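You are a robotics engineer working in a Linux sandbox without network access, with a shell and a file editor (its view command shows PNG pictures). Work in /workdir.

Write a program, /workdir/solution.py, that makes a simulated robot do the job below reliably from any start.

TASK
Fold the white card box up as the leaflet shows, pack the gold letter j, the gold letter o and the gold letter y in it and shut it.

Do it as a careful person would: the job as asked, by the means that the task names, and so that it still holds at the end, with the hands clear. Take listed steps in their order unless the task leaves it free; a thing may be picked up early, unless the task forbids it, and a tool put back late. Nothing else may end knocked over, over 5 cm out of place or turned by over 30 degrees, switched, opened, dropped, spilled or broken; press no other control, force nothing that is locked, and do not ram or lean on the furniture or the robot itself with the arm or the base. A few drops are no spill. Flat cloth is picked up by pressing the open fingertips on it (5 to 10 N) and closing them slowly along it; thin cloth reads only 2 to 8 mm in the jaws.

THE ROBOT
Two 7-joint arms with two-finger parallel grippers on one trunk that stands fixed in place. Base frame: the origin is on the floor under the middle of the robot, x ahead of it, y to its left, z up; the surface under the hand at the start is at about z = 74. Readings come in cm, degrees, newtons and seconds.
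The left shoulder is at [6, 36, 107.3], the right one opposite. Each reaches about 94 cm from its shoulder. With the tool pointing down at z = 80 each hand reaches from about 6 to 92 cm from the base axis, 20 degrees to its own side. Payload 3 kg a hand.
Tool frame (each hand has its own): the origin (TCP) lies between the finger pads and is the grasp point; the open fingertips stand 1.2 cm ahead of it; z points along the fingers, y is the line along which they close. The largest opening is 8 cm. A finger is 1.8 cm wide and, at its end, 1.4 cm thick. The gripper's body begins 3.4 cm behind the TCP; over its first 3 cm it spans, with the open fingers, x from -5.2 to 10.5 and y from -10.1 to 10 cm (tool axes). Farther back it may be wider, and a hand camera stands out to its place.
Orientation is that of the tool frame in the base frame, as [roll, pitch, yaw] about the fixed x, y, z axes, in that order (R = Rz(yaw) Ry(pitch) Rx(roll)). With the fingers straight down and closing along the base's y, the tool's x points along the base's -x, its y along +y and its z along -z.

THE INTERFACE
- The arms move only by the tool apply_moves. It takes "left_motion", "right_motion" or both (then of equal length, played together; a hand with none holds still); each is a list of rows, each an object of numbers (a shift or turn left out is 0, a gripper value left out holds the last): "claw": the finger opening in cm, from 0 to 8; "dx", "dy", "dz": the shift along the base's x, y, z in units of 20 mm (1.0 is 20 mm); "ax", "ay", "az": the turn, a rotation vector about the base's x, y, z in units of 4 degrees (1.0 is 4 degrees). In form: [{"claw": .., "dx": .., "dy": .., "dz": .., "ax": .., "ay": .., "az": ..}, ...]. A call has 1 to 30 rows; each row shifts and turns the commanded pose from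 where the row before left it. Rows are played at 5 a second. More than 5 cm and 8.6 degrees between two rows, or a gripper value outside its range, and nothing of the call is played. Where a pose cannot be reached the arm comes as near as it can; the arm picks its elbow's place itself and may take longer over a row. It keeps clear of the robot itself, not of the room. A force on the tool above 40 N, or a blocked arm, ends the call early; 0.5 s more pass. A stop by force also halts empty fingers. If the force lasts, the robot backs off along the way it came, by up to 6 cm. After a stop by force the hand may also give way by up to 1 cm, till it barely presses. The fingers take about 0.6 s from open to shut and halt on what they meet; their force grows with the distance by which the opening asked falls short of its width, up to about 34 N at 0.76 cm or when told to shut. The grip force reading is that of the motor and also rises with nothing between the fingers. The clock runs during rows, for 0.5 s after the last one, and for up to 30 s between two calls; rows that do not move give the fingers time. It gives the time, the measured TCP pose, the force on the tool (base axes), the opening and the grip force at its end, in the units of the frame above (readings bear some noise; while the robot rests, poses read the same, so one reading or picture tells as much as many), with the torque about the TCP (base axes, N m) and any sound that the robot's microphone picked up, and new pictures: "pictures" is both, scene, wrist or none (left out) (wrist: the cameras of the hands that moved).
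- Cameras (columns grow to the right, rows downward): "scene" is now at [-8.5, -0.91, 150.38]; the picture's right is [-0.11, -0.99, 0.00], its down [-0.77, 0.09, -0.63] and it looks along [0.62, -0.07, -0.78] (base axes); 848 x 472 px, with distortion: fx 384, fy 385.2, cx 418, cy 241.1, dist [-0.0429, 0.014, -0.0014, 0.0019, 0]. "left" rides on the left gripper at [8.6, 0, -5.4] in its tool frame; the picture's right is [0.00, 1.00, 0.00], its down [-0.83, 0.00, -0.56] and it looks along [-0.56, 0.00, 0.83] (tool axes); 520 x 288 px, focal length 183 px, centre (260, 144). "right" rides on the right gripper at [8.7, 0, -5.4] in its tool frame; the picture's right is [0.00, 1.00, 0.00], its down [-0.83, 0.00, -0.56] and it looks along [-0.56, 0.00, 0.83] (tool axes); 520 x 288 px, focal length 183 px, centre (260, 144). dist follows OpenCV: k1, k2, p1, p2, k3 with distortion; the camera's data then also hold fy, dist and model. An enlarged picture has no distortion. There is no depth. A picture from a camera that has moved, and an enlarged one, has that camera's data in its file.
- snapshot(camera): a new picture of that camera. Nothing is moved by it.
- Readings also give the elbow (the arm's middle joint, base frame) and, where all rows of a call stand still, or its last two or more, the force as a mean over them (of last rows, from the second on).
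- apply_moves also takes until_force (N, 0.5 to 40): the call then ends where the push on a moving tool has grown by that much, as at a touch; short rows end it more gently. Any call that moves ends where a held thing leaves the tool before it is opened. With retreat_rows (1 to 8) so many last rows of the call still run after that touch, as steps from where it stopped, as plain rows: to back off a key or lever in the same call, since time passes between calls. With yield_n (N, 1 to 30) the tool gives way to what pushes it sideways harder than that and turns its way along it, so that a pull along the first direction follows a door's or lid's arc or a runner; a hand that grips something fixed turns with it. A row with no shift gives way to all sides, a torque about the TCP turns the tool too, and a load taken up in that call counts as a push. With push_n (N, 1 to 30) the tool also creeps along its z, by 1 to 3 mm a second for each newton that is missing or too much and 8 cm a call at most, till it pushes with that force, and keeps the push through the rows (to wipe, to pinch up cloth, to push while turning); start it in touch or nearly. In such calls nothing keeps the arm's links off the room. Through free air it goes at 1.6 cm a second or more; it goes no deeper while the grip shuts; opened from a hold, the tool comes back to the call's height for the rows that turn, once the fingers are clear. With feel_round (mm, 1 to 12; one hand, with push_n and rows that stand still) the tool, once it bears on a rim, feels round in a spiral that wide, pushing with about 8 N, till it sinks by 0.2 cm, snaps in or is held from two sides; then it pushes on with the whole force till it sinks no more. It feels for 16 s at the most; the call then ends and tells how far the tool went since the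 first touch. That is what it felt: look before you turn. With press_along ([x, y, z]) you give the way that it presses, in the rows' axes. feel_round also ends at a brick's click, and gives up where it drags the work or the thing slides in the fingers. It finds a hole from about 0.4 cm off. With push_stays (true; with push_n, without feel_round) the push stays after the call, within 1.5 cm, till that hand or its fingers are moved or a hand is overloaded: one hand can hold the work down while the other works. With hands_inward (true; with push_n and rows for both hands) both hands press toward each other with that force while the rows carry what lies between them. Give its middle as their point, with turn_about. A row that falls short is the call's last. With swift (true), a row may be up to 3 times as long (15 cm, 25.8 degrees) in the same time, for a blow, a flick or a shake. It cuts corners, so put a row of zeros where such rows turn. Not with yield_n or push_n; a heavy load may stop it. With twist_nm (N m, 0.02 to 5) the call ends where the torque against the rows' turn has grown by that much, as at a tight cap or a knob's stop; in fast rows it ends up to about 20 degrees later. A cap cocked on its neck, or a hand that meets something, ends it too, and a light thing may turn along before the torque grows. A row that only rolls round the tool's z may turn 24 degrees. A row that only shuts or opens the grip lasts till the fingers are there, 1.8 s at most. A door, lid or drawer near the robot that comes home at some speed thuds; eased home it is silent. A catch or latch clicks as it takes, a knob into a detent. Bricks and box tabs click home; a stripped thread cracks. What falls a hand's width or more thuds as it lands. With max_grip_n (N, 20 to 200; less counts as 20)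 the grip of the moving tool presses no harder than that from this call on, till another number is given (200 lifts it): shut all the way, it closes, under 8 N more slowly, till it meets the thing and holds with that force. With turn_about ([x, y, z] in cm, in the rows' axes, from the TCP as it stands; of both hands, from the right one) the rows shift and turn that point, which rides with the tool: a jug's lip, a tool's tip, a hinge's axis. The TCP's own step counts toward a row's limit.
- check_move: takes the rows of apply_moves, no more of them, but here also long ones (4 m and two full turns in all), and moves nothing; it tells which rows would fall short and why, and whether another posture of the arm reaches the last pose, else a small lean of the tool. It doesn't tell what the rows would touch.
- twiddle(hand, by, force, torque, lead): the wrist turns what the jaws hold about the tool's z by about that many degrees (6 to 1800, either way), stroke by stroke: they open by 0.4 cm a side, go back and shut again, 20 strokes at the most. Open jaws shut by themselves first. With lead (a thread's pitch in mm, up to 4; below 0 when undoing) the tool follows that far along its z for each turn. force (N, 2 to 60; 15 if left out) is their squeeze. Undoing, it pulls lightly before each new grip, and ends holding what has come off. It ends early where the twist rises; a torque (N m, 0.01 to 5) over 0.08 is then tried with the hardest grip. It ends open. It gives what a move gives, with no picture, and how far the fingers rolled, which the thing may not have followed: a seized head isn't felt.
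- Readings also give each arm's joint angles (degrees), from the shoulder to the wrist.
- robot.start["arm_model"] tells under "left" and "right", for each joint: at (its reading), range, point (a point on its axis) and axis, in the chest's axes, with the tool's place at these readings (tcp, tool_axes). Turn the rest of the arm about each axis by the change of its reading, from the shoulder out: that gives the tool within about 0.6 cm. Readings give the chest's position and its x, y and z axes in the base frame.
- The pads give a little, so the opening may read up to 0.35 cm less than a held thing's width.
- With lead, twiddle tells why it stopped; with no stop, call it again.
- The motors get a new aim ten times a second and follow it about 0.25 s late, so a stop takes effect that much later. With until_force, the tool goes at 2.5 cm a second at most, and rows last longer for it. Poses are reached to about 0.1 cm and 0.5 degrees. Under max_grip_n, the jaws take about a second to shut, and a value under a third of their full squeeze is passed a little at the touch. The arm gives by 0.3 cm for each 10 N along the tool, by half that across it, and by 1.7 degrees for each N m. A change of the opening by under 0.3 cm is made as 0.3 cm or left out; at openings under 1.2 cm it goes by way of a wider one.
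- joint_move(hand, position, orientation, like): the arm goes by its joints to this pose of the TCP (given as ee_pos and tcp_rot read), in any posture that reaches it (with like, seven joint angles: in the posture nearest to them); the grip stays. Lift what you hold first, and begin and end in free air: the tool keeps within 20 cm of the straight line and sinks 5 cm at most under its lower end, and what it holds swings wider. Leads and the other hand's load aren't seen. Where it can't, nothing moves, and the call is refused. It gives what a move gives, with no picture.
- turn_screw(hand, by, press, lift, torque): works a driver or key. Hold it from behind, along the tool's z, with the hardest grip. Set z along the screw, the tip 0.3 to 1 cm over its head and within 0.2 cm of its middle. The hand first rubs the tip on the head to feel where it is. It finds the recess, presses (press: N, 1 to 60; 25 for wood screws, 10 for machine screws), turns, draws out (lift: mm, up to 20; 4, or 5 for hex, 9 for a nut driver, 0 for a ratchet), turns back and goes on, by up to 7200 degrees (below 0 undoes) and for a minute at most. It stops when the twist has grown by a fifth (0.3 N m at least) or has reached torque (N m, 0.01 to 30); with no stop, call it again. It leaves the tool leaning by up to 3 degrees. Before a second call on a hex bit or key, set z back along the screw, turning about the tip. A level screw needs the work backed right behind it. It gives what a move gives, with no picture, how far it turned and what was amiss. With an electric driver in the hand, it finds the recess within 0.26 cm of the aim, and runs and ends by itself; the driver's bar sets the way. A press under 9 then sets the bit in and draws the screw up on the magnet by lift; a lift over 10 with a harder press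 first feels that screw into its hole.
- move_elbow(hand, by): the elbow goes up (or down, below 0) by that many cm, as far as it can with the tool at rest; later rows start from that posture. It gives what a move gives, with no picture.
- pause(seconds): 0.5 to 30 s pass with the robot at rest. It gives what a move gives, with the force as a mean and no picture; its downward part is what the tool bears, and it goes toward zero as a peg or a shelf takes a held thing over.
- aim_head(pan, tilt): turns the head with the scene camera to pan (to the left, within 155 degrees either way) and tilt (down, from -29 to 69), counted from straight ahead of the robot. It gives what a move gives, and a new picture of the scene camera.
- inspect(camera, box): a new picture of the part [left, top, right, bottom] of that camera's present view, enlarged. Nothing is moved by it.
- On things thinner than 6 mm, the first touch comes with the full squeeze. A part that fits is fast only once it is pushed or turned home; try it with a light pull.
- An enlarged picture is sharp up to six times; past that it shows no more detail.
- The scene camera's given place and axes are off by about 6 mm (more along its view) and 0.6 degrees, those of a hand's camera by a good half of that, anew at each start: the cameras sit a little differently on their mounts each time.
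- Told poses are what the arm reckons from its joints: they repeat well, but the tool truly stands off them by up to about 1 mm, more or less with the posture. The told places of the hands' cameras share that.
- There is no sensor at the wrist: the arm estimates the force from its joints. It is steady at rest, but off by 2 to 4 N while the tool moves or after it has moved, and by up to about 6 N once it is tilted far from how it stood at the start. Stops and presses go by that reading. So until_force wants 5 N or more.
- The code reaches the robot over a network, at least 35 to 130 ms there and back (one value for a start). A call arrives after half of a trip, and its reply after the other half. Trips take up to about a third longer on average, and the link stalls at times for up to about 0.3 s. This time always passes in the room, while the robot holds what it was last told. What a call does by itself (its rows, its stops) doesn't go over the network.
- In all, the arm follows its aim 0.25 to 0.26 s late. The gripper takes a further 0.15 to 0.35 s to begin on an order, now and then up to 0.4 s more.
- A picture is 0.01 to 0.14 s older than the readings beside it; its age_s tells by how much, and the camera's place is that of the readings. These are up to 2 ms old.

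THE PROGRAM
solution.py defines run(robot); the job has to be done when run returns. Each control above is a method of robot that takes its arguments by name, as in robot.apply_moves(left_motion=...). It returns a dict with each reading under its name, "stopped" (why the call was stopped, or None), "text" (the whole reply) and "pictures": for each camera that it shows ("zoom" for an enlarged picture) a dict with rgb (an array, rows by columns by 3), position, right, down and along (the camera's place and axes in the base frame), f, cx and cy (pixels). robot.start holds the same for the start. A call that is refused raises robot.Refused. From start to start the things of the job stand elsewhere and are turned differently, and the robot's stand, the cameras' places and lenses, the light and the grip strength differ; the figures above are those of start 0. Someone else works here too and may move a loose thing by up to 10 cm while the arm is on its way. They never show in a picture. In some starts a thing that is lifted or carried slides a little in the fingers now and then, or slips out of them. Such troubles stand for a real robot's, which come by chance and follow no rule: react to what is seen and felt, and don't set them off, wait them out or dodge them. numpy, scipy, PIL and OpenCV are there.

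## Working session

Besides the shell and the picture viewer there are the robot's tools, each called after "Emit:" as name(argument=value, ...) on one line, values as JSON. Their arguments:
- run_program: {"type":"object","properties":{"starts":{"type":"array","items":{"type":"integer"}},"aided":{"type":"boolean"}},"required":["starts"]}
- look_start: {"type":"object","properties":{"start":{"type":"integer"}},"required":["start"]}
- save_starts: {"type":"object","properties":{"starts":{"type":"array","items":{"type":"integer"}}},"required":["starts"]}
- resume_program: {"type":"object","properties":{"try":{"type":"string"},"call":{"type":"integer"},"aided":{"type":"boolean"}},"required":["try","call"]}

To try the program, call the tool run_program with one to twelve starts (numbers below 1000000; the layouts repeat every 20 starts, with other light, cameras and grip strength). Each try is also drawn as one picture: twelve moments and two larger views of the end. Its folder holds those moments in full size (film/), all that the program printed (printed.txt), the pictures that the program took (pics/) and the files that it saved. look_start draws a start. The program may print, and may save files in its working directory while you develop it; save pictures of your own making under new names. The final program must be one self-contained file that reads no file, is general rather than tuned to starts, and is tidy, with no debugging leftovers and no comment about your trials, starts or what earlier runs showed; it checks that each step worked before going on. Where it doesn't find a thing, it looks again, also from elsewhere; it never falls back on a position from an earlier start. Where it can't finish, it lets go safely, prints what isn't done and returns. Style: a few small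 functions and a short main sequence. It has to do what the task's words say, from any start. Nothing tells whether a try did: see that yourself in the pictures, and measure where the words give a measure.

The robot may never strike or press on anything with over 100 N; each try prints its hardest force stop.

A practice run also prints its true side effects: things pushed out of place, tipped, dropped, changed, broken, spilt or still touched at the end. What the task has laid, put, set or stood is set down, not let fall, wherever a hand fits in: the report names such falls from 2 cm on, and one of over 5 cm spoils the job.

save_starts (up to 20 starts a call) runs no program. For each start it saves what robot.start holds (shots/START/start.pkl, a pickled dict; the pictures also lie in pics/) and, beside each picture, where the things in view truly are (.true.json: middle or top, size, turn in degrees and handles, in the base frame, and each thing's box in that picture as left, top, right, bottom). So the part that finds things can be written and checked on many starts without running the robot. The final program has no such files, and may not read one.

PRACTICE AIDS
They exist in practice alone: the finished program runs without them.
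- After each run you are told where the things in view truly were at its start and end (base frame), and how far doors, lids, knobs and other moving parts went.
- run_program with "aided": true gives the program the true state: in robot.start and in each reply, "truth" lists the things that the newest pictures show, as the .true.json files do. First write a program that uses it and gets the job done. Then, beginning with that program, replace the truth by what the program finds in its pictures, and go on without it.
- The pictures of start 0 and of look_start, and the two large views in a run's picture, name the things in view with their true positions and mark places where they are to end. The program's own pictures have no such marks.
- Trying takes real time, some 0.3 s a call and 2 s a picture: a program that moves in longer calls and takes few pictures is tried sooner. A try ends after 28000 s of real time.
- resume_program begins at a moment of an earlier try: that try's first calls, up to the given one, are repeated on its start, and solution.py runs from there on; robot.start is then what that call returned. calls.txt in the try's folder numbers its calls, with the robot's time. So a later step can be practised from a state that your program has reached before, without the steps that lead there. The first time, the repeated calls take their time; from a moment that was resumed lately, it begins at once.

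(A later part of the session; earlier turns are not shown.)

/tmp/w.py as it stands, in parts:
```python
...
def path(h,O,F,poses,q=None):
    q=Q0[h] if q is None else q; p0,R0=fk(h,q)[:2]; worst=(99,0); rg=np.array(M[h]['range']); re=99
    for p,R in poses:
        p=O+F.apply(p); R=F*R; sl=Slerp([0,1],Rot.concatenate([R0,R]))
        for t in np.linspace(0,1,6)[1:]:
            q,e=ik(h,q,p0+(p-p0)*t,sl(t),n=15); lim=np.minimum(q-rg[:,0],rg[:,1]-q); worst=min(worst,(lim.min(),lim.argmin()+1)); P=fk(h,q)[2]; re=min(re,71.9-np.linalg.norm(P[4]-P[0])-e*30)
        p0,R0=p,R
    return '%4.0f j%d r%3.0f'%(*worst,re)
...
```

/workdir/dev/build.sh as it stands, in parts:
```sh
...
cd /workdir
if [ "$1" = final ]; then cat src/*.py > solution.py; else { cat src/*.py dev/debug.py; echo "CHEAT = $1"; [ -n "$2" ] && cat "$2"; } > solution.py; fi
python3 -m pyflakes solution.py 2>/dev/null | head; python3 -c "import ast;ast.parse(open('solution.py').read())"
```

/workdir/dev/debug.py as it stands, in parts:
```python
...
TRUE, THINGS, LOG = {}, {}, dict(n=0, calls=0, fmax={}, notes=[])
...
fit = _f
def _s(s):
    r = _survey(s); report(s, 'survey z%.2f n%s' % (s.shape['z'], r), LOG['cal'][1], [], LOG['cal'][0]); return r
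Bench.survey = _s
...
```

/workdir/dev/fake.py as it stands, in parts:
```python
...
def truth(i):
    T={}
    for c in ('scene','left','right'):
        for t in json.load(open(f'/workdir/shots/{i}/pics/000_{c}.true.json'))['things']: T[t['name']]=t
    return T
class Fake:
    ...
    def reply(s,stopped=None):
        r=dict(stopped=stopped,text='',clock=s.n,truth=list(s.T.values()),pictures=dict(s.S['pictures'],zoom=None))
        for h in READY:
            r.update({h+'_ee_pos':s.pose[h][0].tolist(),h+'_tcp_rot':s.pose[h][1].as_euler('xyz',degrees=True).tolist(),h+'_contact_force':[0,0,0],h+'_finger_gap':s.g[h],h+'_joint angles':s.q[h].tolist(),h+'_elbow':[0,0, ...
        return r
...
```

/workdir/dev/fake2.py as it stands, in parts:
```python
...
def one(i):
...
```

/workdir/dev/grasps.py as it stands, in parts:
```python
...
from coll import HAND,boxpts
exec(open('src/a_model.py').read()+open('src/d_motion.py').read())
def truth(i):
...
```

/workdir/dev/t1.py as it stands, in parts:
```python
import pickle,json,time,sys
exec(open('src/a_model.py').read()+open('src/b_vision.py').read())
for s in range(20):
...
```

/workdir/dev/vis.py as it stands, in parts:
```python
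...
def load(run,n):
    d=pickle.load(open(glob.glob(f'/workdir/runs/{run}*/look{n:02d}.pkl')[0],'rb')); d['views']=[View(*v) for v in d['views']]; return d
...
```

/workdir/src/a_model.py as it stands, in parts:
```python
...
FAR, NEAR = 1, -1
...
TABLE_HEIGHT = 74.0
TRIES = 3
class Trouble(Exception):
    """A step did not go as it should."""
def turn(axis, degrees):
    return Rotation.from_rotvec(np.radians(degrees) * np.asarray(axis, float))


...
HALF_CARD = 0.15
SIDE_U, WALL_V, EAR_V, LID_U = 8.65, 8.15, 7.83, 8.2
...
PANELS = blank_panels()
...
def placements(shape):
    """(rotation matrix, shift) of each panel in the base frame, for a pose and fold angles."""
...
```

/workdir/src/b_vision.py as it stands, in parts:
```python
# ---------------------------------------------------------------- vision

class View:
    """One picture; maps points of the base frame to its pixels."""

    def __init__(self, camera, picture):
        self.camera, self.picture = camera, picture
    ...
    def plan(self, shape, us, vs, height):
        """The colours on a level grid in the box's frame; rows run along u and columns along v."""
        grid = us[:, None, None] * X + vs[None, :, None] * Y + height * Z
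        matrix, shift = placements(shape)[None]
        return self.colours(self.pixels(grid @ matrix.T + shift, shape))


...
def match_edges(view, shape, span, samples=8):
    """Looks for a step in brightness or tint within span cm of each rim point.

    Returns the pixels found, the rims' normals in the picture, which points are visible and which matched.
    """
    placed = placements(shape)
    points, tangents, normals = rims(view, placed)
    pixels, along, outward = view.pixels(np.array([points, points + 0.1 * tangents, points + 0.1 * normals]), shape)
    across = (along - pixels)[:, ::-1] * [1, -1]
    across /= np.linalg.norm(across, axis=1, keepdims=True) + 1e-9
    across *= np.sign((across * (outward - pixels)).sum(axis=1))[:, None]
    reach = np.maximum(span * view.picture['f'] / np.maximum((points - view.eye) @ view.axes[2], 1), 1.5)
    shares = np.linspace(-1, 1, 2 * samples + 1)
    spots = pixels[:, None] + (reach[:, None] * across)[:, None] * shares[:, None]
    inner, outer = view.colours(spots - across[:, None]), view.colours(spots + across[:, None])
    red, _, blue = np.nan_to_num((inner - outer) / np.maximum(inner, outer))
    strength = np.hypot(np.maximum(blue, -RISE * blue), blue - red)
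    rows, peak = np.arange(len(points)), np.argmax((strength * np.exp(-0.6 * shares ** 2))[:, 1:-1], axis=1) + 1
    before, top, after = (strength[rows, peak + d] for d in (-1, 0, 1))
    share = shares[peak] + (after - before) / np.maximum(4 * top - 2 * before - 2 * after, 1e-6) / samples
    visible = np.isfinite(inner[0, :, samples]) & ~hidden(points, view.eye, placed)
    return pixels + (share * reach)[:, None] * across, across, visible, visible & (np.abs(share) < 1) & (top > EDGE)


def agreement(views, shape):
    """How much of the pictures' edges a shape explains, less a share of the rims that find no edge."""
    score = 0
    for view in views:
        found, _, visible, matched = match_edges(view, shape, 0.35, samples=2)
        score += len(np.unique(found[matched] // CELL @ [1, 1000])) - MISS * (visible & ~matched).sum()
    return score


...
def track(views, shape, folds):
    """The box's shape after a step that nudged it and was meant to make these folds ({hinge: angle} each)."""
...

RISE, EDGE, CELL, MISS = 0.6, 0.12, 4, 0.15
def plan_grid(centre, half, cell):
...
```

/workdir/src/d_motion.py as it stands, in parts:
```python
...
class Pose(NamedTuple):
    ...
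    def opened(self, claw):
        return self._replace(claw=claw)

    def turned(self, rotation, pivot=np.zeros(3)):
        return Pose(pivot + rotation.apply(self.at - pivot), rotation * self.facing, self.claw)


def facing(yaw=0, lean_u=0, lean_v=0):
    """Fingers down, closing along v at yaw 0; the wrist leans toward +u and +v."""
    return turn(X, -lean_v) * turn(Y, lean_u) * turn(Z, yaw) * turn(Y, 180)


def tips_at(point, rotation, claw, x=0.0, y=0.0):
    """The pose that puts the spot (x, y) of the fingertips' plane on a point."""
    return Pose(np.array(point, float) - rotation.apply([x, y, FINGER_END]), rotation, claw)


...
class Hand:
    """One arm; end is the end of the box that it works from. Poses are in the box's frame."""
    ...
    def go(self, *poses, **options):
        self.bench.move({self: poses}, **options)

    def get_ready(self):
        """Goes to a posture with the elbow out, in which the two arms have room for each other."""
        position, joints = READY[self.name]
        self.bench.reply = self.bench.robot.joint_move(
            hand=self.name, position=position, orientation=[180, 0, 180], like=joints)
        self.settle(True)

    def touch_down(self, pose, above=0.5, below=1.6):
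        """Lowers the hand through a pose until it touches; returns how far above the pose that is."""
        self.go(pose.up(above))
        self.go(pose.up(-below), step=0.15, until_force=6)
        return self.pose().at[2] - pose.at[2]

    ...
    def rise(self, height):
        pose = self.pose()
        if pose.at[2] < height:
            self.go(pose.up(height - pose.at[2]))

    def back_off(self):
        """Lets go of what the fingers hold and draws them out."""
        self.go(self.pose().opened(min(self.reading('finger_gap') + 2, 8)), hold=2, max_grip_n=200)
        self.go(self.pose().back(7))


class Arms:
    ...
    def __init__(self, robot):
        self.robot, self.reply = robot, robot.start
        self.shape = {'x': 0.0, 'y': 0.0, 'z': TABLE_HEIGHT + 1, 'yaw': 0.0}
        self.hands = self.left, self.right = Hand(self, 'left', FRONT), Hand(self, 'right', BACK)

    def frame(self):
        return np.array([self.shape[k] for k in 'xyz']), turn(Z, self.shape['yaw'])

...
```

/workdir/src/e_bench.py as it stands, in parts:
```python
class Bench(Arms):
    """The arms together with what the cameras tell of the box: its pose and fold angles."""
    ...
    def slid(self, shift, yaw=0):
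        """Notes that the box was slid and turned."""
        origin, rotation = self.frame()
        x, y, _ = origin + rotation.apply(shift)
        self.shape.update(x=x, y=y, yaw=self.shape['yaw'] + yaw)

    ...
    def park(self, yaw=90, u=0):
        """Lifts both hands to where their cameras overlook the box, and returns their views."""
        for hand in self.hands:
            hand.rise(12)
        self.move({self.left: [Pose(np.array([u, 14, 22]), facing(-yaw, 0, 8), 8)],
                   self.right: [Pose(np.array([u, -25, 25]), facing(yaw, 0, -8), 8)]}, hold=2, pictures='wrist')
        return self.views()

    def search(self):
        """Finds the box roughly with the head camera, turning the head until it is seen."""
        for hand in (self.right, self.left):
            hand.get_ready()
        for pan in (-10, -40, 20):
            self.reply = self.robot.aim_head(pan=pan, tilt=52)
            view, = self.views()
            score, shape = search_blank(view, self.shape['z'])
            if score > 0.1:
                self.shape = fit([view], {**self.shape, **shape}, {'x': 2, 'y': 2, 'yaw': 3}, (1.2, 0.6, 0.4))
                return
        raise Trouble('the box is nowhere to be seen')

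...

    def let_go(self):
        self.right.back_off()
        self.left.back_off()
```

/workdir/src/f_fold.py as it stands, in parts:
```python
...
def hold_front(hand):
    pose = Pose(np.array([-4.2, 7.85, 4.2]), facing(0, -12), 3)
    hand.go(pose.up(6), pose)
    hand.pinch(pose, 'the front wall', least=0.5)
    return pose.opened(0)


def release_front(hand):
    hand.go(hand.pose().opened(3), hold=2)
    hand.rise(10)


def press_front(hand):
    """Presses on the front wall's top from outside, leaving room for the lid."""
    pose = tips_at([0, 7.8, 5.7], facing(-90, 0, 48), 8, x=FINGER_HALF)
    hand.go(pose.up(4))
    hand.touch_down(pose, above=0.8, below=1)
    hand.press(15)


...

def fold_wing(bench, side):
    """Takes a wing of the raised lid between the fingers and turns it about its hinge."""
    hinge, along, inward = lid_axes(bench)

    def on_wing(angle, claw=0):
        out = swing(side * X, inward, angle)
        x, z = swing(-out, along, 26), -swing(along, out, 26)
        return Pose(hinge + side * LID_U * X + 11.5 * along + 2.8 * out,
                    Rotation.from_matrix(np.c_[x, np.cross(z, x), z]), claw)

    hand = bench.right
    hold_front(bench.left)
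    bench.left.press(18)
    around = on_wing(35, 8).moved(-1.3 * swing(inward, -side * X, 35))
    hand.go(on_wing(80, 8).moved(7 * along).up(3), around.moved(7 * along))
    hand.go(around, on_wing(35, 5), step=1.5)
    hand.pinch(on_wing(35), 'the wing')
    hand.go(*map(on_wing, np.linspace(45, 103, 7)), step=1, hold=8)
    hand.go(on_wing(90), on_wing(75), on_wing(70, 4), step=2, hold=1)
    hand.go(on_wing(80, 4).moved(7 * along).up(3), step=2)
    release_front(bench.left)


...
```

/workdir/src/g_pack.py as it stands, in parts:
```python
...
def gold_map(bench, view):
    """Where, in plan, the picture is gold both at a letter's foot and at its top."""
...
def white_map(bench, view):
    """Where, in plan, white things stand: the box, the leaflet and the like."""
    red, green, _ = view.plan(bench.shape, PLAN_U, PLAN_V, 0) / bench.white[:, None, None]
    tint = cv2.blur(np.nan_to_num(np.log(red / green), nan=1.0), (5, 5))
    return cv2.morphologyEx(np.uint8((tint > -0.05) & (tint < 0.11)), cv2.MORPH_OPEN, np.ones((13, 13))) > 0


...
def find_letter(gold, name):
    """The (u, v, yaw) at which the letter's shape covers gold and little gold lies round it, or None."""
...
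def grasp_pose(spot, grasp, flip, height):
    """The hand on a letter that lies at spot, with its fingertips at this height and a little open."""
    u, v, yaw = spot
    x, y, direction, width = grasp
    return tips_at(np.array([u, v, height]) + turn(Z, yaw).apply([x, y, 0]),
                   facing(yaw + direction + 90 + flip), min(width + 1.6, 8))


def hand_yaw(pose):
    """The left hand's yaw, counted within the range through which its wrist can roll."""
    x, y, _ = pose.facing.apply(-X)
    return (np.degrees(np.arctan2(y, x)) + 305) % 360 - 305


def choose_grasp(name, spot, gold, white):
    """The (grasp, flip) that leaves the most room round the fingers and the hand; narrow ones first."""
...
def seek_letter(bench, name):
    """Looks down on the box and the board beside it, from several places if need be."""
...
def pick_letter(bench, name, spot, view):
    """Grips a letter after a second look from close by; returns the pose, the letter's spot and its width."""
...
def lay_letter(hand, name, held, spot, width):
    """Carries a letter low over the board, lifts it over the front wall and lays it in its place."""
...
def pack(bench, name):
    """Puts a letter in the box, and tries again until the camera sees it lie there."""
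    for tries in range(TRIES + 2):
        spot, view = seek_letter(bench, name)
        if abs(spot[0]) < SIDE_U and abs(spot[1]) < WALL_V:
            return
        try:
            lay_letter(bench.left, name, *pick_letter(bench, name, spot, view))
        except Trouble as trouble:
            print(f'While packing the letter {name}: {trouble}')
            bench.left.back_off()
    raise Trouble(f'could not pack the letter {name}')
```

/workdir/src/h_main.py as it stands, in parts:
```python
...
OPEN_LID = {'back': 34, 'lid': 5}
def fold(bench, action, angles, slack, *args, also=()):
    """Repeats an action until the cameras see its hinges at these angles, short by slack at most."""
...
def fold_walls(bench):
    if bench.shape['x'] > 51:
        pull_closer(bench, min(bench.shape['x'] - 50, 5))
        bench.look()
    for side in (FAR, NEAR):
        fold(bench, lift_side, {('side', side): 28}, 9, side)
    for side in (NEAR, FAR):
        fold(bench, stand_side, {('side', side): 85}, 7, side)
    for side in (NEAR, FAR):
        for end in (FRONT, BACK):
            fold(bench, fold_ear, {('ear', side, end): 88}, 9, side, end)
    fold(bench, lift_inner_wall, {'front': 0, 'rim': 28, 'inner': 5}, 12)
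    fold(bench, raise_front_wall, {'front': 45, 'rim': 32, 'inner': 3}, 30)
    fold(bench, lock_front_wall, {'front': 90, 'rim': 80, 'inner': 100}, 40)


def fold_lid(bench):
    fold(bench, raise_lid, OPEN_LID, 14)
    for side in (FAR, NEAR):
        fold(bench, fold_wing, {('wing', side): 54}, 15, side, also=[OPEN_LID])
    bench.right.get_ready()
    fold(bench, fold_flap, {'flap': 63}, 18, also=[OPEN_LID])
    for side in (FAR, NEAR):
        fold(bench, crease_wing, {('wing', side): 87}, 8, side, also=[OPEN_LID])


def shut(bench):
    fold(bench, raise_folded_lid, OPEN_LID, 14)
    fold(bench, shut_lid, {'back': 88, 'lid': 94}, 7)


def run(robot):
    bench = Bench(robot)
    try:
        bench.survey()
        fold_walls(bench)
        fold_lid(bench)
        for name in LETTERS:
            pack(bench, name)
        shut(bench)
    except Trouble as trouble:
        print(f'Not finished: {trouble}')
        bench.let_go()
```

Emit:
run_program(starts=[12])

```text
start 12: the program ran to its end; ended at 15 s after 128 calls; force stops 0; side effects: none; picture: runs/062_start12/film.png
truly, at the start (base frame, cm): white card box middle [43.1, -17.3, 75.3], turned -180.0 degrees; gold letter j middle [62.0, 9.6, 76.0], turned -70.0 degrees; white card box inside top [43.1, -17.5, 75.5], turned -180.0 degrees; gold letter o middle [52.8, 8.9, 76.0], turned -25.0 degrees; gold letter y middle [32.3, 12.4, 76.0], turned 42.0 degrees; red t-shirt middle [66.0, 32.5, 77.6], its own corners (two of the hem, then the upper outer ends) [[65.6, 40.4, 74.5], [66.4, 33.2, 74.5], [56.2, 27.6, 74.5], [73.7, 38.0, 74.5]], the middle of its top edge [63.7, 24.1, 74.9], 20% lying open; shirt basket middle [65.1, 32.8, 78.0], turned -180.0 degrees; white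 card box back wall middle [43.1, -28.1, 75.3], turned to -0.0 degrees (shut 90.0, open 0.0); white card box left back ear middle [54.4, -28.1, 75.3], turned to 0.0 degrees (shut 90.0, open 0.0); white card box lid middle [43.1, -38.4, 75.3], turned to 0.0 degrees (shut 90.0, open 0.0); white card box left lid wing middle [53.4, -38.8, 75.3], turned to 0.0 degrees (shut 90.0, open 0.0); box leaflet middle [69.6, -20.0, 88.5], turned -90.0 degrees; packing board middle [53.9, -20.0, 74.6], turned -90.0 degrees; white card box left side middle [54.4, -17.3, 75.3], turned to -0.0 degrees (shut 90.0, open 0.0); white card box right back ear middle [31.8, -28.1, 75.3], turned to 0.0 degrees (shut 90.0, open 0.0); white card box right lid wing middle [32.9, -38.8, 75.3], turned to 0.0 degrees (shut 90.0, open 0.0)
truly, at the end (base frame, cm): white card box middle [43.1, -17.3, 75.3], turned -180.0 degrees; gold letter j middle [62.0, 9.6, 76.0], turned -70.0 degrees; white card box inside top [43.1, -17.5, 75.5], turned -180.0 degrees; gold letter o middle [52.8, 8.9, 76.0], turned -25.0 degrees; gold letter y middle [32.3, 12.4, 76.0], turned 42.0 degrees; white card box left back ear middle [54.4, -28.1, 75.3], turned to 0.0 degrees (shut 90.0, open 0.0); white card box back wall middle [43.1, -28.1, 75.3], turned to -0.0 degrees (shut 90.0, open 0.0); white card box left lid wing middle [53.4, -38.8, 75.3], turned to 0.0 degrees (shut 90.0, open 0.0); white card box lid middle [43.1, -38.4, 75.3], turned to 0.0 degrees (shut 90.0, open 0.0); packing board middle [53.9, -20.0, 74.6], turned -90.0 degrees; box leaflet middle [69.6, -20.0, 88.5], turned -90.0 degrees; white card box left side middle [54.4, -17.3, 75.3], turned to -0.0 degrees (shut 90.0, open 0.0); white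 card box inner wall middle [43.1, -0.6, 75.3], turned to -0.0 degrees (shut 90.0, open 0.0); white card box right back ear middle [31.8, -28.1, 75.3], turned to 0.0 degrees (shut 90.0, open 0.0); white card box right lid wing middle [32.9, -38.8, 75.3], turned to 0.0 degrees (shut 90.0, open 0.0); white card box lid flap middle [43.1, -48.3, 75.3], turned to 0.0 degrees (shut 90.0, open 0.0)
truly, parts that move: white card box back wall turns from 90 (shut) to 0 (open) degrees: -0 at the start, -0 to -0 on the way, -0 at the end; white card box left back ear turns from 90 (shut) to 0 (open) degrees: 0 at the start, 0 to 0 on the way, 0 at the end; white card box lid turns from 90 (shut) to 0 (open) degrees: 0 at the start, 0 to 0 on the way, 0 at the end; white card box left lid wing turns from 90 (shut) to 0 (open) degrees: 0 at the start, 0 to 0 on the way, 0 at the end; white card box left side turns from 90 (shut) to 0 (open) degrees: -0 at the start, -0 to -0 on the way, -0 at the end; white card box right back ear turns from 90 (shut) to 0 (open) degrees: 0 at the start, 0 to 0 on the way, 0 at the end; white card box right lid wing turns from 90 (shut) to 0 (open) degrees: 0 at the start, 0 to 0 on the way, 0 at the end; white card box lid flap turns from 90 (shut) to 0 (open) degrees: 0 at the start, 0 to 0 on the way, 0 at the end
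near 41 -22 19:ok 23:ok 26:ok
near 43 -22 16:ok 19:ok 23:ok
near 45 -22 13:ok 16:ok 19:ok
near 48 -22 8:ok 11:ok 15:ok
near 51 -22 3:ok 6:ok 10:ok
near 54 -22 -2:ok 2:ok 5:ok
near 41 -17 19:ok 23:ok 26:ok
near 43 -17 16:ok 19:ok 23:ok
near 45 -17 13:ok 16:ok 19:ok
near 48 -17 8:ok 11:ok 15:ok
near 51 -17 3:ok 6:ok 10:ok
near 54 -17 -2:ok 2:ok 5:ok
near 41 -11 19:ok 23:ok 26:ok
near 43 -11 16:ok 19:ok 23:ok
near 45 -11 13:ok 16:ok 19:ok
near 48 -11 8:ok 11:ok 15:ok
near 51 -11 3:ok 6:ok 10:ok
near 54 -11 -2:ok 2:ok 5:ok
near 41 -5 19:ok 23:ok 26:ok
near 43 -5 16:ok 19:ok 23:ok
near 45 -5 13:ok 16:ok 19:ok
near 48 -5 8:ok 11:ok 15:ok
near 51 -5 3:ok 6:ok 10:ok
near 54 -5 -2:ok 2:ok 5:ok
near 41 0 19:ok 23:ok 26:ok
near 43 0 16:ok 19:ok 23:ok
near 45 0 13:ok 16:ok 19:ok
near 48 0 8:ok 11:ok 15:ok
near 51 0 3:ok 6:ok 10:ok
near 54 0 -2:ok 2:ok 5:ok
far 60 -26 -2:ok/ok 2:ok/ok
far 63 -26 -6:ok/ok -3:ok/ok
far 66 -26 -11:ok/ok -8:ok/ok
far 60 -20 -2:ok/ok 2:ok/ok
far 63 -20 -6:ok/ok -3:ok/ok
far 66 -20 -11:ok/ok -8:ok/ok
far 60 -10 -2:ok/ok 2:ok/ok
far 63 -10 -6:ok/ok -3:ok/ok
far 66 -10 -11:ok/ok -8:ok/ok
```

```bash
cd /workdir
cat dev/ev.py; cat > dev/share.py <<'E'
import sys,glob,pickle,time
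exec(''.join(open(f).read() for f in sorted(glob.glob('/workdir/src/*.py'))))
def share(views,shape):
    v=m=0
    for view in views:
        _,_,vis,mat=match_edges(view,shape,.35,samples=2); v+=vis.sum(); m+=mat.sum()
    return m/v, agreement(views,shape)/v, v
rng=np.random.default_rng(0)
for f in sorted(glob.glob(f'/workdir/runs/{sys.argv[1]}*/look*.pkl'))[1::2]:
    d=pickle.load(open(f,'rb')); views=[View(*v) for v in d['views']]
    out=['%.2f/%.2f/%d'%share(views,d['shape'])]
    for dx,dy in ((2,0),(0,2.5),(4,-3),(0,5.3),(-5.3,0),(6,7)):
        p=dict(d['shape']); p['x']+=dx; p['y']+=dy
        s=track(views,p,d['folds']); out.append('%.2f/%.2f'%share(views,s)[:2]+'(%.0f)'%np.hypot(s['x']-d['shape']['x'],s['y']-d['shape']['y']))
    print(d['tag'][:10],*out,flush=True)
E
time python3 dev/share.py 060
```

```text
# replays the looks of runs without truth: ev.py RUNPREFIX...
from vis import *
import os
EXP=dict(lift_inner_wall=(0,28,5),raise_front_wall=(45,32,3),lock_front_wall=(90,80,100),raise_lid=(35,5),raise_folded_lid=(28,5),shut_lid=(88,94))
def replay(folder,quiet=False):
    shape=None; out=[]
    for f in sorted(glob.glob(folder+'/look*.pkl')):
        d=pickle.load(open(f,'rb')); V=[View(*v) for v in d['views']]; T=d['true']; t=time.time()
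        if len(V)>3:
            mounts={(h,i):.3 for h in('left','right') for i in range(6)}
            shape=fit(V,{k:v for k,v in d['prior'].items() if k not in mounts},{'x':2,'y':2,'yaw':2,**mounts},(2,1.2,.8,.4,.25,.2))
            if not quiet: print('  mounts',np.round([shape[k] for k in mounts],2))
        else:
            if shape is None: shape=d['prior']
            shape=track(V,{**shape,**{k:d['prior'][k] for k in('x','y','yaw')}},d.get('folds') or ([OPEN_LID] if d['tag'] in('fold_flap','crease_wing','fold_wing') else [])+([dict(zip(d['hinges'],EXP.get(d['tag'],[90])))] if d['hinges'] else []))
        m=agreement(V,shape); T=T or d['shape']
        e=[shape[k]-T[k] for k in('x','y','yaw')]
        print(f[-6:-4],d['tag'][:16].ljust(16),'%5.2f %5.2f %4.1f'%tuple(e),'%d'%m,*[f'{short(k)}:{shape.get(k,0):.0f}/{T.get(k,0):.0f}' for k in PANELS if k in d['hinges'] or abs(shape.get(k,0)-T.get(k,0))>5],'%.1fs'%(time.time()-t))
if __name__=='__main__':
    for r in sys.argv[1:]:
        for folder in sorted(glob.glob(f'/workdir/runs/{r}*')): print(folder[14:]); replay(folder)Traceback (most recent call last):
  File "/workdir/dev/share.py", line 14, in <module>
    s=track(views,p,d['folds']); out.append('%.2f/%.2f'%share(views,s)[:2]+'(%.0f)'%np.hypot(s['x']-d['shape']['x'],s['y']-d['shape']['y']))
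                    ~^^^^^^^^^
KeyError: 'folds'

real	0m0.956s
user	0m0.939s
sys	0m0.111s
```

```bash
cd /workdir; sed -i "s/d\['folds'\])/d.get('folds') or ([{h:max(d['shape'].get(h,0),3) for h in d['hinges'] if h not in ('back','lid') or len(d['hinges'])==2}] if d['hinges'] else []))/" dev/share.py; time python3 dev/share.py 060
```

```text
look 0.37/0.17/1485 0.11/-0.06(2) 0.37/0.17(0) 0.16/-0.05(6) 0.23/0.01(5) 0.26/0.05(5) 0.22/-0.01(8)
lift_side 0.33/0.13/1485 0.13/-0.04(2) 0.37/0.16(0) 0.14/-0.05(6) 0.26/0.03(6) 0.28/0.06(6) 0.23/0.01(8)
stand_side 0.32/0.12/1478 0.27/0.06(3) 0.40/0.18(0) 0.17/-0.02(6) 0.30/0.05(5) 0.18/-0.00(5) 0.13/-0.05(8)
fold_ear 0.41/0.17/1425 0.25/0.04(3) 0.25/0.05(2) 0.16/-0.04(6) 0.29/0.05(5) 0.17/-0.01(5) 0.18/-0.02(8)
fold_ear 0.48/0.22/1339 0.26/0.04(3) 0.23/0.04(2) 0.17/-0.03(6) 0.26/0.03(5) 0.22/0.01(6) 0.17/-0.02(8)
raise_fron 0.50/0.22/1303 0.31/0.07(3) 0.29/0.09(2) 0.20/-0.00(6) 0.21/0.03(5) 0.27/0.05(6) 0.13/-0.05(8)
raise_lid 0.52/0.21/1138 0.37/0.12(2) 0.31/0.15(3) 0.25/0.06(5) 0.41/0.15(5) 0.31/0.10(5) 0.25/0.06(10)
fold_wing 0.64/0.31/1263 0.38/0.14(2) 0.40/0.13(2) 0.16/-0.03(5) 0.26/0.05(5) 0.30/0.10(5) 0.18/-0.02(10)
crease_win 0.49/0.23/1170 0.34/0.10(2) 0.31/0.12(2) 0.11/-0.06(5) 0.22/0.04(6) 0.28/0.07(5) 0.17/-0.05(10)
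raise_fold 0.54/0.24/1140 0.42/0.17(2) 0.30/0.10(3) 0.24/0.05(5) 0.32/0.11(6) 0.34/0.12(5) 0.18/0.00(9)
real	0m33.134s
user	0m33.228s
sys	0m0.076s
```

```bash
cd /workdir; python3 - <<'E'
import re
def sub(f,a,b):
    s=open(f).read(); assert s.count(a)==1,(f,a,s.count(a)); open(f,'w').write(s.replace(a,b))
V='src/b_vision.py'
s=open(V).read(); i=s.index("RISE, EDGE, CELL, MISS")
s=s[:i]+'''def search_box(view, shape, reach):
    """The pose, within reach of the given one, at which the box's outline best parts card from wood."""
    cell, half = 0.5, 40
    origin = placements(shape)[None][1]
    steps = np.arange(-half - reach, half + reach + cell / 2, cell)
    red, _, blue = view.plan({**shape, 'yaw': 0}, steps, steps, 0)
    tint = np.clip(np.log(blue / red), -1, 0.1)
    tint = np.float32(np.nan_to_num(tint, nan=np.nanmedian(tint)))
    disc = cv2.getStructuringElement(cv2.MORPH_ELLIPSE, (7, 7))
    results = []
    for yaw in shape['yaw'] + np.arange(-30, 31, 2):
        placed = placements({**shape, 'yaw': yaw})
        card = np.zeros((int(2 * half / cell) + 1,) * 2, np.uint8)
        for name, (_, _, outline) in PANELS.items():
            rays = outline @ placed[name][0].T + placed[name][1] - view.eye
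            corners = view.eye + rays * (origin - view.eye)[2] / rays[:, 2:] - origin
            cv2.fillConvexPoly(card, np.int32(np.round((corners[:, 1::-1] + half) / cell)), 1)
        within, around = card - cv2.erode(card, disc), cv2.dilate(card, disc) - card
        pattern = np.float32(within / within.sum() - around / around.sum())
        _, score, _, (column, row) = cv2.minMaxLoc(cv2.matchTemplate(tint, pattern, cv2.TM_CCORR))
        results.append((score, origin[0] + row * cell - reach, origin[1] + column * cell - reach, yaw))
    score, x, y, yaw = max(results)
    return {**shape, 'x': x, 'y': y, 'yaw': yaw} if score > 0.1 else None


'''
s=s.replace('-RISE * blue','-0.6 * blue').replace('top > EDGE','top > 0.12').replace('// CELL @','// 4 @').replace('- MISS *','- 0.15 *')
open(V,'w').write(s)
B='src/e_bench.py'
s=open(B).read(); i=s.index("    def search(self):"); j=s.index("    def let_go")
s=s[:i]+'''    def search(self, reach):
        """Finds the box roughly with the head camera, turning the head until it is seen."""
        for hand in (self.right, self.left):
            hand.get_ready()
        for pan in (-10, -40, 20):
            self.reply = self.robot.aim_head(pan=pan, tilt=52)
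            shape = search_box(*self.views(), self.shape, reach)
            if shape:
                self.shape = fit(self.views(), shape, LOOSE_POSE, (1.2, 0.6, 0.4))
                return
        raise Trouble('the box is nowhere to be seen')

    def survey(self):
        """Feels the height of the flat blank, then fits its pose and the hand cameras' mounts."""
        self.search(50)
        floor = tips_at([0, -3, 2 * HALF_CARD], facing(), 0)
        self.shape['z'] += self.right.touch_down(floor, above=4, below=3) - 0.07
        self.right.rise(15)
        self.search(12)
        views = self.park(0, -4) + self.park(170, 4) + self.park()
        mounts = {(hand.name, i): 0.3 for hand in self.hands for i in range(6)}
        self.shape = fit(views, self.shape, {**LOOSE_POSE, **mounts}, (2, 1.2, 0.8, 0.4, 0.25, 0.2))
        self.agreed = agreement(views[-2:], self.shape)
        left = next(view for view in views if view.camera == 'left')
        self.white = np.median(left.plan(self.shape, np.arange(-6, 7), np.arange(-6, 7), 0), axis=(1, 2))

    def look(self, *folds):
        """Updates the box's pose and angles after a step that was meant to make these folds.

        Where the pictures fit much worse than the last ones did, the box is searched for anew.
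        """
        views = self.park()
        self.shape = tracked = track(views, self.shape, folds)
        if agreement(views, tracked) < 0.6 * self.agreed:
            self.search(12)
            views = self.park()
            found = track(views, fit(views, self.shape, LOOSE_POSE, (2, 1.2, 0.8)), folds)
            self.shape = max(tracked, found, key=lambda shape: agreement(views, shape))
        self.agreed = agreement(views, self.shape)

'''+s[j:]
open(B,'w').write(s)
sub(V,"# ---------------------------------------------------------------- vision\n\n","# ---------------------------------------------------------------- vision\n\nLOOSE_POSE = {'x': 2, 'y': 2, 'yaw': 2}\n\n\n")
sub('src/d_motion.py',"{'x': 0.0, 'y': 0.0, 'z': TABLE_HEIGHT + 1, 'yaw': 0.0}","{'x': 60.0, 'y': 0.0, 'z': TABLE_HEIGHT + 1, 'yaw': 0.0}")
F='src/f_fold.py'
sub(F,"def press_front(hand):",'''def turn_box(bench, yaw):
    """Turns the box on the spot to a yaw, by its front wall."""
    change = yaw - bench.shape['yaw']
    if abs(change) > 2:
        held = hold_front(bench.left)
        bench.left.go(*[held.turned(turn(Z, a)) for a in np.linspace(0, change, 6)], step=0.5, hold=1)
        bench.slid(0 * X, change)
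        release_front(bench.left)
        bench.look()


def press_front(hand):''')
H='src/h_main.py'
sub(H,'''    for side in (FAR, NEAR):
        fold(bench, fold_wing, {('wing', side): 54}, 15, side, also=[OPEN_LID])
    bench.right.get_ready()
''','''    yaw = bench.shape['yaw']
    for side in (FAR, NEAR):
        turn_box(bench, yaw_for_wing(bench, side))
        fold(bench, fold_wing, {('wing', side): 54}, 15, side, also=[OPEN_LID])
    bench.right.get_ready()
    turn_box(bench, min(yaw, bench.shape['yaw']))
''')
sub(H,'''also=[OPEN_LID])


def shut(bench):
    fold(bench, raise_folded_lid, OPEN_LID, 14)
    fold(bench, shut_lid, {'back': 88, 'lid': 94}, 7)
''','''also=[OPEN_LID])
    fold(bench, raise_folded_lid, OPEN_LID, 14)
''')
sub(H,"        shut(bench)\n    except Trouble as","        fold(bench, shut_lid, {'back': 88, 'lid': 94}, 7)\n    except (Trouble, robot.Refused) as")
sub(H,"            pack(bench, name)\n","            pack(bench, name)\n        bench.look(OPEN_LID)\n")
sub(F,"def fold_wing(bench, side):",'''def yaw_for_wing(bench, side):
    """The yaw nearest to the box's own at which the right arm can get round a wing of the lid."""
    limit = ((59.5 if side == FAR else 55) - bench.shape['x']) / 0.62
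    return side * min(side * bench.shape['yaw'], side * limit)


def fold_wing(bench, side):''')
sub('src/g_pack.py','''    for tries in range(TRIES + 2):
        spot, view = seek_letter(bench, name)
        if abs(spot[0]) < SIDE_U and abs(spot[1]) < WALL_V:
            return
        try:
            lay_letter(bench.left, name, *pick_letter(bench, name, spot, view))
        except Trouble as trouble:
            print(f'While packing the letter {name}: {trouble}')
            bench.left.back_off()
''','''    spot, view = seek_letter(bench, name)
    for _ in range(2 * TRIES):
        try:
            lay_letter(bench.left, name, *pick_letter(bench, name, spot, view))
        except Trouble as trouble:
            print(f'While packing the letter {name}: {trouble}')
            bench.left.back_off()
        spot, view = seek_letter(bench, name)
        if abs(spot[0]) < SIDE_U and abs(spot[1]) < WALL_V:
            return
''')
sub('dev/debug.py',"'survey z%.2f n%s' % (s.shape['z'], r)","'survey z%.2f' % s.shape['z']")
sub('dev/debug.py',"""line = f"{LOG['calls']} t{s.reply['clock']:.0f} {tag}\"""","""line = f"{LOG['calls']} t{s.reply['clock']:.0f} {tag} a{s.agreed:.0f}\"""")
s=open('dev/debug.py').read()+'''
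_search = Bench.search
def _se(s, reach):
    _search(s, reach); LOG['n'] += 1; v, = s.views()
    pickle.dump(dict(view=(v.camera, v.picture), shape=dict(s.shape), true=dict(TRUE)), open('search%02d.pkl' % LOG['n'], 'wb'))
    LOG['notes'].append('search' + (' %.1f,%.1f,%.0f' % tuple(s.shape[k] - TRUE[k] for k in ('x', 'y', 'yaw')) if TRUE else ''))
Bench.search = _se
'''
open('dev/debug.py','w').write(s)
E
cat > dev/t2.py <<'E'
import sys,glob,pickle,time
sys.path.insert(0,'/workdir/dev')
import fake
exec(''.join(open(f).read() for f in sorted(glob.glob('/workdir/src/*.py'))))
for i in range(20):
    S=pickle.load(open(f'/workdir/shots/{i}/start.pkl','rb')); b=fake.truth(i)['white card box']; v=View('scene',S['pictures']['scene']); t=time.time()
    s=search_box(v,dict(x=60.,y=0.,z=75.,yaw=0.),50); s=fit([v],s,LOOSE_POSE,(1.2,.6,.4))
    print(i,'%.1f %.1f %.1f'%(s['x']-b['centre'][0],s['y']-b['centre'][1],s['yaw']-b['yaw']%360+180),end=' | ')
print(time.time()-t)
E
python3 dev/t2.py; python3 dev/fake2.py 12 6 15 10 3 0 9 18
```

```text
0 -0.6 -1.1 0.3 | 1 -1.0 0.3 0.7 | 2 -0.3 0.1 -0.0 | 3 0.0 -0.8 0.9 | 4 0.5 -0.3 0.9 | 5 -1.2 0.0 -1.0 | 6 0.0 0.8 0.2 | 7 0.9 0.1 -0.5 | 8 0.4 -1.0 -0.3 | 9 -0.4 0.3 0.1 | 10 -0.2 -1.6 0.1 | 11 0.6 -1.1 0.0 | 12 -0.5 -0.8 0.0 | 13 -0.3 -2.1 0.3 | 14 -0.3 -0.9 -0.3 | 15 0.4 -0.4 -0.4 | 16 2.6 -0.5 -1.0 | 17 -0.3 -0.7 0.7 | 18 0.2 -1.3 -0.1 | 19 1.0 0.1 -0.2 | 0.19347763061523438
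12 (43,-17) arms 0.2@lock_front_wallhh 1.4@parkhh | leaf 0.5@lift_sider | reach 14.8@fold_earl | joint -7.4@turn_boxl7 -7.3@fold_wingl7 -1.6@parkl7 -1.0@fold_wingr2 3.2@raise_lidl7
6 (45,-11) arms 0.2@lock_front_wallhh 1.4@parkhh | leaf 0.5@lift_sider | reach 16.4@fold_earl | joint -4.4@turn_boxl7 -4.3@fold_wingl7 -3.4@shut_lidr2 0.7@parkr2 1.7@parkl7
15 (47,-6) arms 0.2@lock_front_wallhh 1.4@parkhh | leaf 0.5@lift_sider | reach 13.8@lift_sider | joint -14.0@fold_wingr7 1.9@turn_boxl7 1.9@fold_wingl7 3.4@shut_lidr2
10 (68,-20) arms 0.2@lock_front_wallhh 1.1@parkha 1.4@parkhh | leaf 0.9@pull_closerr | reach 1.0@fold_earl | joint 0.5@raise_folded_lidl2 0.6@shut_lidl2
3 (63,-24) arms -2.6@fold_flapah -0.2@fold_flaphh 0.2@lock_front_wallhh 1.4@parkhh | leaf 0.9@pull_closerr | reach 1.7@fold_wingr | joint 0.8@fold_wingr2
0 (56,-12) arms 0.2@lock_front_wallhh 1.4@parkhh | leaf 0.9@pull_closerr | reach 11.5@fold_earl | joint 7.2@raise_folded_lidl2
9 (51,-11) arms 0.2@lock_front_wallhh 1.4@parkhh | leaf 0.5@fold_earl 0.8@pull_closerr | reach 12.7@fold_earl | joint 6.6@raise_folded_lidl2
18 (48,-16) arms 0.2@lock_front_wallhh 1.4@parkhh | leaf 1.4@lift_sider | reach 12.5@fold_earl | joint 1.5@fold_wingr2
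```

```bash
cd /workdir; sed -i 's/pose = Pose(np.array(\[-4.2, 7.85, 4.2\]), facing(0, -12), 3)/pose = Pose(np.array([-4.2, 7.85, 4.2]), facing(-180, -12), 3)/' src/f_fold.py; python3 dev/fake2.py 12 6 15 10 3 0 13 16
```

```text
12 (43,-17) arms 0.2@lock_front_wallhh 1.4@parkhh | leaf 0.5@lift_sider | reach 14.8@fold_earl | joint -1.0@fold_wingr2 3.3@shut_lidr2
6 (45,-11) arms 0.2@lock_front_wallhh 1.4@parkhh | leaf 0.5@lift_sider | reach 16.4@fold_earl | joint -3.4@shut_lidr2 0.7@parkr2
15 (47,-6) arms 0.2@lock_front_wallhh 1.4@parkhh | leaf 0.5@lift_sider | reach 13.8@lift_sider | joint -14.0@fold_wingr7 3.4@shut_lidr2
10 (68,-20) arms 0.2@lock_front_wallhh 1.1@parkha 1.4@parkhh | leaf 0.9@pull_closerr | reach 1.0@fold_earl | joint 0.2@raise_folded_lidl2 0.3@shut_lidl2 3.8@parkl2
3 (63,-24) arms -2.6@fold_flapah 0.2@lock_front_wallhh 1.4@parkhh | leaf 0.9@pull_closerr | reach 1.7@fold_wingr | joint 0.8@fold_wingr2
0 (56,-12) arms 0.2@lock_front_wallhh 1.4@parkhh | leaf 0.9@pull_closerr | reach 11.5@fold_earl | joint 7.2@raise_folded_lidl2
13 (61,-21) arms 0.2@lock_front_wallhh 1.4@parkhh | leaf 0.9@pull_closerr | reach 3.4@fold_earl | joint 3.2@raise_folded_lidl2 3.2@shut_lidl2
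16 (68,-10) arms 0.2@lock_front_wallhh 1.4@parkhh | leaf 0.9@pull_closerr | reach 1.9@pull_closerr | joint 0.8@raise_folded_lidl2 0.8@shut_lidl2 3.9@parkl2
```

```bash
cd /workdir; python3 - <<'E'
def sub(f,a,b):
    s=open(f).read(); assert s.count(a)==1,(f,a,s.count(a)); open(f,'w').write(s.replace(a,b))
sub('src/e_bench.py','''    def search(self, reach):
        """Finds the box roughly with the head camera, turning the head until it is seen."""
        for hand in (self.right, self.left):
            hand.get_ready()
''','''    def get_ready(self):
        self.right.get_ready()
        self.left.get_ready()

    def search(self, reach):
        """Finds the box roughly with the head camera, turning the head until it is seen."""
        self.get_ready()
''')
sub('src/h_main.py',"    bench.right.get_ready()\n","    bench.get_ready()\n")
sub('src/h_main.py',"        bench.look(OPEN_LID)\n","        bench.get_ready()\n        bench.look(OPEN_LID)\n")
E
python3 dev/fake2.py 12 6 10 3; grep -n "def clear" -A22 dev/coll.py
```

```text
12 (43,-17) arms 0.2@lock_front_wallhh 1.4@parkhh | leaf 0.5@lift_sider | reach 14.8@fold_earl | joint -9.4@shut_lidr2 -7.0@parkr2 -1.0@fold_wingr2
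6 (45,-11) arms 0.2@lock_front_wallhh 1.4@parkhh | leaf 0.5@lift_sider | reach 16.4@fold_earl | joint -12.7@shut_lidr2 -9.7@parkr2 2.6@shut_lidl2
10 (68,-20) arms 0.2@lock_front_wallhh 1.1@parkha 1.4@parkhh | leaf 0.9@pull_closerr | reach 1.0@fold_earl | joint -191.4@parkl7 -188.6@raise_folded_lidl7 -179.3@crease_wingl7 -130.7@fold_flapl7 -3.9@shut_lidl2
3 (63,-24) arms -2.6@fold_flapah 0.2@lock_front_wallhh 1.4@parkhh | leaf 0.9@pull_closerr | reach 1.7@fold_wingr | joint -3.1@shut_lidr2 0.8@fold_wingr2 2.1@raise_folded_lidl2 2.1@shut_lidl2 2.3@parkr2
15:def clear(ql,qr,par=PAR,gl=8,gr=8,who=False):
16-    a,na=spheres('left',ql,par,gl); b,nb=spheres('right',qr,par,gr)
17-    D=np.linalg.norm(a[:,None,:3]-b[None,:,:3],axis=2)-a[:,3,None]-b[None,:,3]
18-    if who:
19-        i,j=np.unravel_index(D.argmin(),D.shape); return D.min(),('a' if i<na else 'h')+('a' if j<nb else 'h')
20-    return D.min()
21-Q0={h:ik(h,READY[h][1],np.array(READY[h][0],float),DOWN)[0] for h in READY}
22-if __name__=='__main__':
23-    data={(56.5,-12,0):[19.2,19.2,15.8,19.7,17.1,11],(68,-19.8,6):[23.2,23,20.6,26.5,23.1,None],(62.8,-24.3,4):[22.2,22.1,18.7,22.7,19.9,16.8],(43,-17.3,0):[17.1,17.1,14.4,16.9,14.3,9.8],(47,-5.7,-6):[14.2,14.1,12.3,15.5,13,8.8]}
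24-    cases=[]
25-    for (x,y,a),D in data.items():
26-        O=np.array([x,y,75.2]);F=rv(Z,a)
27-        for (yl,ll,yr,lr),d in zip(((0,0,90,0),(0,0,180,0),(0,0,180,12),(0,-12,0,-8),(0,-20,0,-8),(0,-20,0,10)),D):
28-            if d is None: continue
29-            ur=4 if yr else 15
30-            ql=ik('left',Q0['left'],O+F.apply([ur-d,0,1.3]),F*ori(yl,ll))[0]
31-            qr=ik('right',Q0['right'],O+F.apply([10,-15,10]),F*ori(yr/2))[0]; qr=ik('right',qr,O+F.apply([ur,0,1.3]),F*ori(yr,lr))[0]
32-            cases.append((ql,qr))
33-    for s in(1,-1):
34-        print(s,*['%.1f%s'%clear(*c,dict(PAR,s=s),who=True) for c in cases])
```

```bash
cd /workdir; python3 - <<'E'
def sub(f,a,b):
    s=open(f).read(); assert s.count(a)==1,(f,a,s.count(a)); open(f,'w').write(s.replace(a,b))
sub('src/h_main.py',"        bench.get_ready()\n        bench.look(OPEN_LID)\n","        bench.look(OPEN_LID)\n")
sub('src/h_main.py',"    bench.get_ready()\n","    bench.get_ready()\n    bench.park()\n")
E
cat > /tmp/d.py <<'E'
import sys; sys.path.insert(0,'/workdir/dev')
import fake2,fake,numpy as np
F=fake.Fake.__init__; keep=[]
def i(s,n): F(s,n); keep.append(s)
fake.Fake.__init__=i
for n in (3,13):
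    print(fake2.one(n)); print([(round(v,1),t[-2:]) for k,v,t in keep[-1].log if k=='arms' and t.startswith('fold_flap')])
E
python3 /tmp/d.py
```

```text
3 (63,-24) arms 0.2@lock_front_wallhh 1.4@parkhh | leaf 0.9@pull_closerr | reach 1.7@fold_wingr | joint 0.8@fold_wingr2 2.2@raise_folded_lidl2 2.2@shut_lidl2
[(np.float64(28.9), 'hh'), (np.float64(25.7), 'hh'), (np.float64(23.1), 'hh'), (np.float64(21.8), 'hh'), (np.float64(22.0), 'hh'), (np.float64(22.7), 'hh'), (np.float64(24.2), 'hh'), (np.float64(24.2), 'hh'), (np.float64(24.4), 'hh'), (np.float64(24.8), 'hh'), (np.float64(25.5), 'hh'), (np.float64(26.5), 'hh'), (np.float64(27.7), 'hh'), (np.float64(29.3), 'hh'), (np.float64(27.7), 'hh'), (np.float64(27.1), 'hh'), (np.float64(23.1), 'hh'), (np.float64(22.2), 'hh'), (np.float64(23.6), 'hh'), (np.float64(23.6), 'hh'), (np.float64(22.7), 'hh'), (np.float64(21.0), 'hh'), (np.float64(19.9), 'hh'), (np.float64(17.9), 'hh'), (np.float64(15.8), 'hh'), (np.float64(13.5), 'hh'), (np.float64(11.6), 'ha'), (np.float64(11.6), 'ha'), (np.float64(11.6), 'ha'), (np.float64(13.1), 'hh'), (np.float64(15.3), 'hh'), (np.float64(17.7), 'hh'), (np.float64(17.7), 'hh'), (np.float64(18.6), 'hh'), (np.float64(19.2), 'hh'), (np.float64(19.2), 'hh'), (np.float64(18.4), 'hh')]
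13 (61,-21) arms 0.2@lock_front_wallhh 1.4@parkhh | leaf 0.9@pull_closerr | reach 3.4@fold_earl | joint -0.7@raise_folded_lidl2 -0.7@shut_lidl2 2.6@parkl2
[(np.float64(28.9), 'hh'), (np.float64(25.7), 'hh'), (np.float64(23.1), 'hh'), (np.float64(21.8), 'hh'), (np.float64(22.0), 'hh'), (np.float64(22.7), 'hh'), (np.float64(24.2), 'hh'), (np.float64(24.2), 'hh'), (np.float64(24.4), 'hh'), (np.float64(24.8), 'hh'), (np.float64(25.5), 'hh'), (np.float64(26.5), 'hh'), (np.float64(27.7), 'hh'), (np.float64(29.3), 'hh'), (np.float64(27.7), 'hh'), (np.float64(27.1), 'hh'), (np.float64(23.4), 'hh'), (np.float64(22.2), 'hh'), (np.float64(23.6), 'hh'), (np.float64(23.6), 'hh'), (np.float64(22.7), 'hh'), (np.float64(21.0), 'hh'), (np.float64(19.9), 'hh'), (np.float64(17.9), 'hh'), (np.float64(15.8), 'hh'), (np.float64(13.5), 'hh'), (np.float64(12.0), 'hh'), (np.float64(12.0), 'hh'), (np.float64(12.0), 'hh'), (np.float64(13.1), 'hh'), (np.float64(15.3), 'hh'), (np.float64(17.7), 'hh'), (np.float64(17.7), 'hh'), (np.float64(18.6), 'hh'), (np.float64(19.2), 'hh'), (np.float64(19.2), 'hh'), (np.float64(18.4), 'hh')]
```

```bash
cd /workdir; cat > dev/t3.py <<'E'
# letters in the start pictures + dry run of packing
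import sys,glob,pickle,time
sys.path.insert(0,'/workdir/dev')
import fake
exec(''.join(open(f).read() for f in sorted(glob.glob('/workdir/src/*.py'))))
for i in map(int,sys.argv[1:]):
    f=fake.Fake(i); T=f.T; bx=T['white card box']; b=Bench(f); b.shape=dict(x=bx['centre'][0],y=bx['centre'][1],z=75.2,yaw=bx['yaw']%360-180)
    v=View('left',f.S['pictures']['left']); b.white=np.nanmedian(v.plan(b.shape,np.arange(-6,7),np.arange(4,18),0),axis=(1,2))
    if b.shape['x']>51: b.slid(-min(b.shape['x']-50,5)*X)
    o,R=b.frame(); g=gold_map(b,v); w=white_map(b,v); out=[]
    b.get_ready(); b.park()
    for n in 'joy':
        t=T['gold letter '+n]; p=R.inv().apply(np.array(t['centre'])-o); t0=time.time(); s=find_letter(g,n)
        if s is None: out.append(n+' none'); continue
        gr,fl=choose_grasp(n,s,g,w)
        out.append('%s %.1f,%.1f,%.0f w%.1f y%.0f'%(n,s[0]-p[0],s[1]-p[1],(s[2]-t['yaw']+b.shape['yaw'])%360,gr[3],hand_yaw(grasp_pose(s,gr,fl,0))))
        def spot_letter(bench,name,*way): bench.left.go(*way); return s,v
        Hand.pinch=lambda s,p,w,**k:s.go(p.opened(gr[3]),step=.3)
        am=f.apply_moves; f.apply_moves=lambda until_force=None,**k:am(**k); rd=Hand.reading; Hand.reading=lambda s,k:gr[3] if k=='finger_gap' else rd(s,k)
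        lay_letter(b.left,n,*pick_letter(b,n,*seek_letter(b,n))); f.apply_moves=am; Hand.reading=rd
    m=lambda k:'%s %.1f%s'%(k,*min((v,t) for kk,v,t in f.log if kk==k))
    print(i,*out,*map(m,('arms','leaf','reach','joint')),sep=' | ',flush=True)
    if i==0: cv2.imwrite('/tmp/m.png',np.uint8(np.dstack([w*120,w*120+g*200,w*120+g*255]).clip(0,255))[::-1,::-1])
print(time.time()-t0)
E
python3 dev/t3.py $(seq 0 19)
```

```text
Traceback (most recent call last):
  File "/workdir/dev/t3.py", line 11, in <module>
    b.get_ready(); b.park()
                   ~~~~~~^^
  File "<string>", line 457, in park
  File "<string>", line 449, in views
  File "<string>", line 109, in __init__
TypeError: 'NoneType' object is not subscriptable
```

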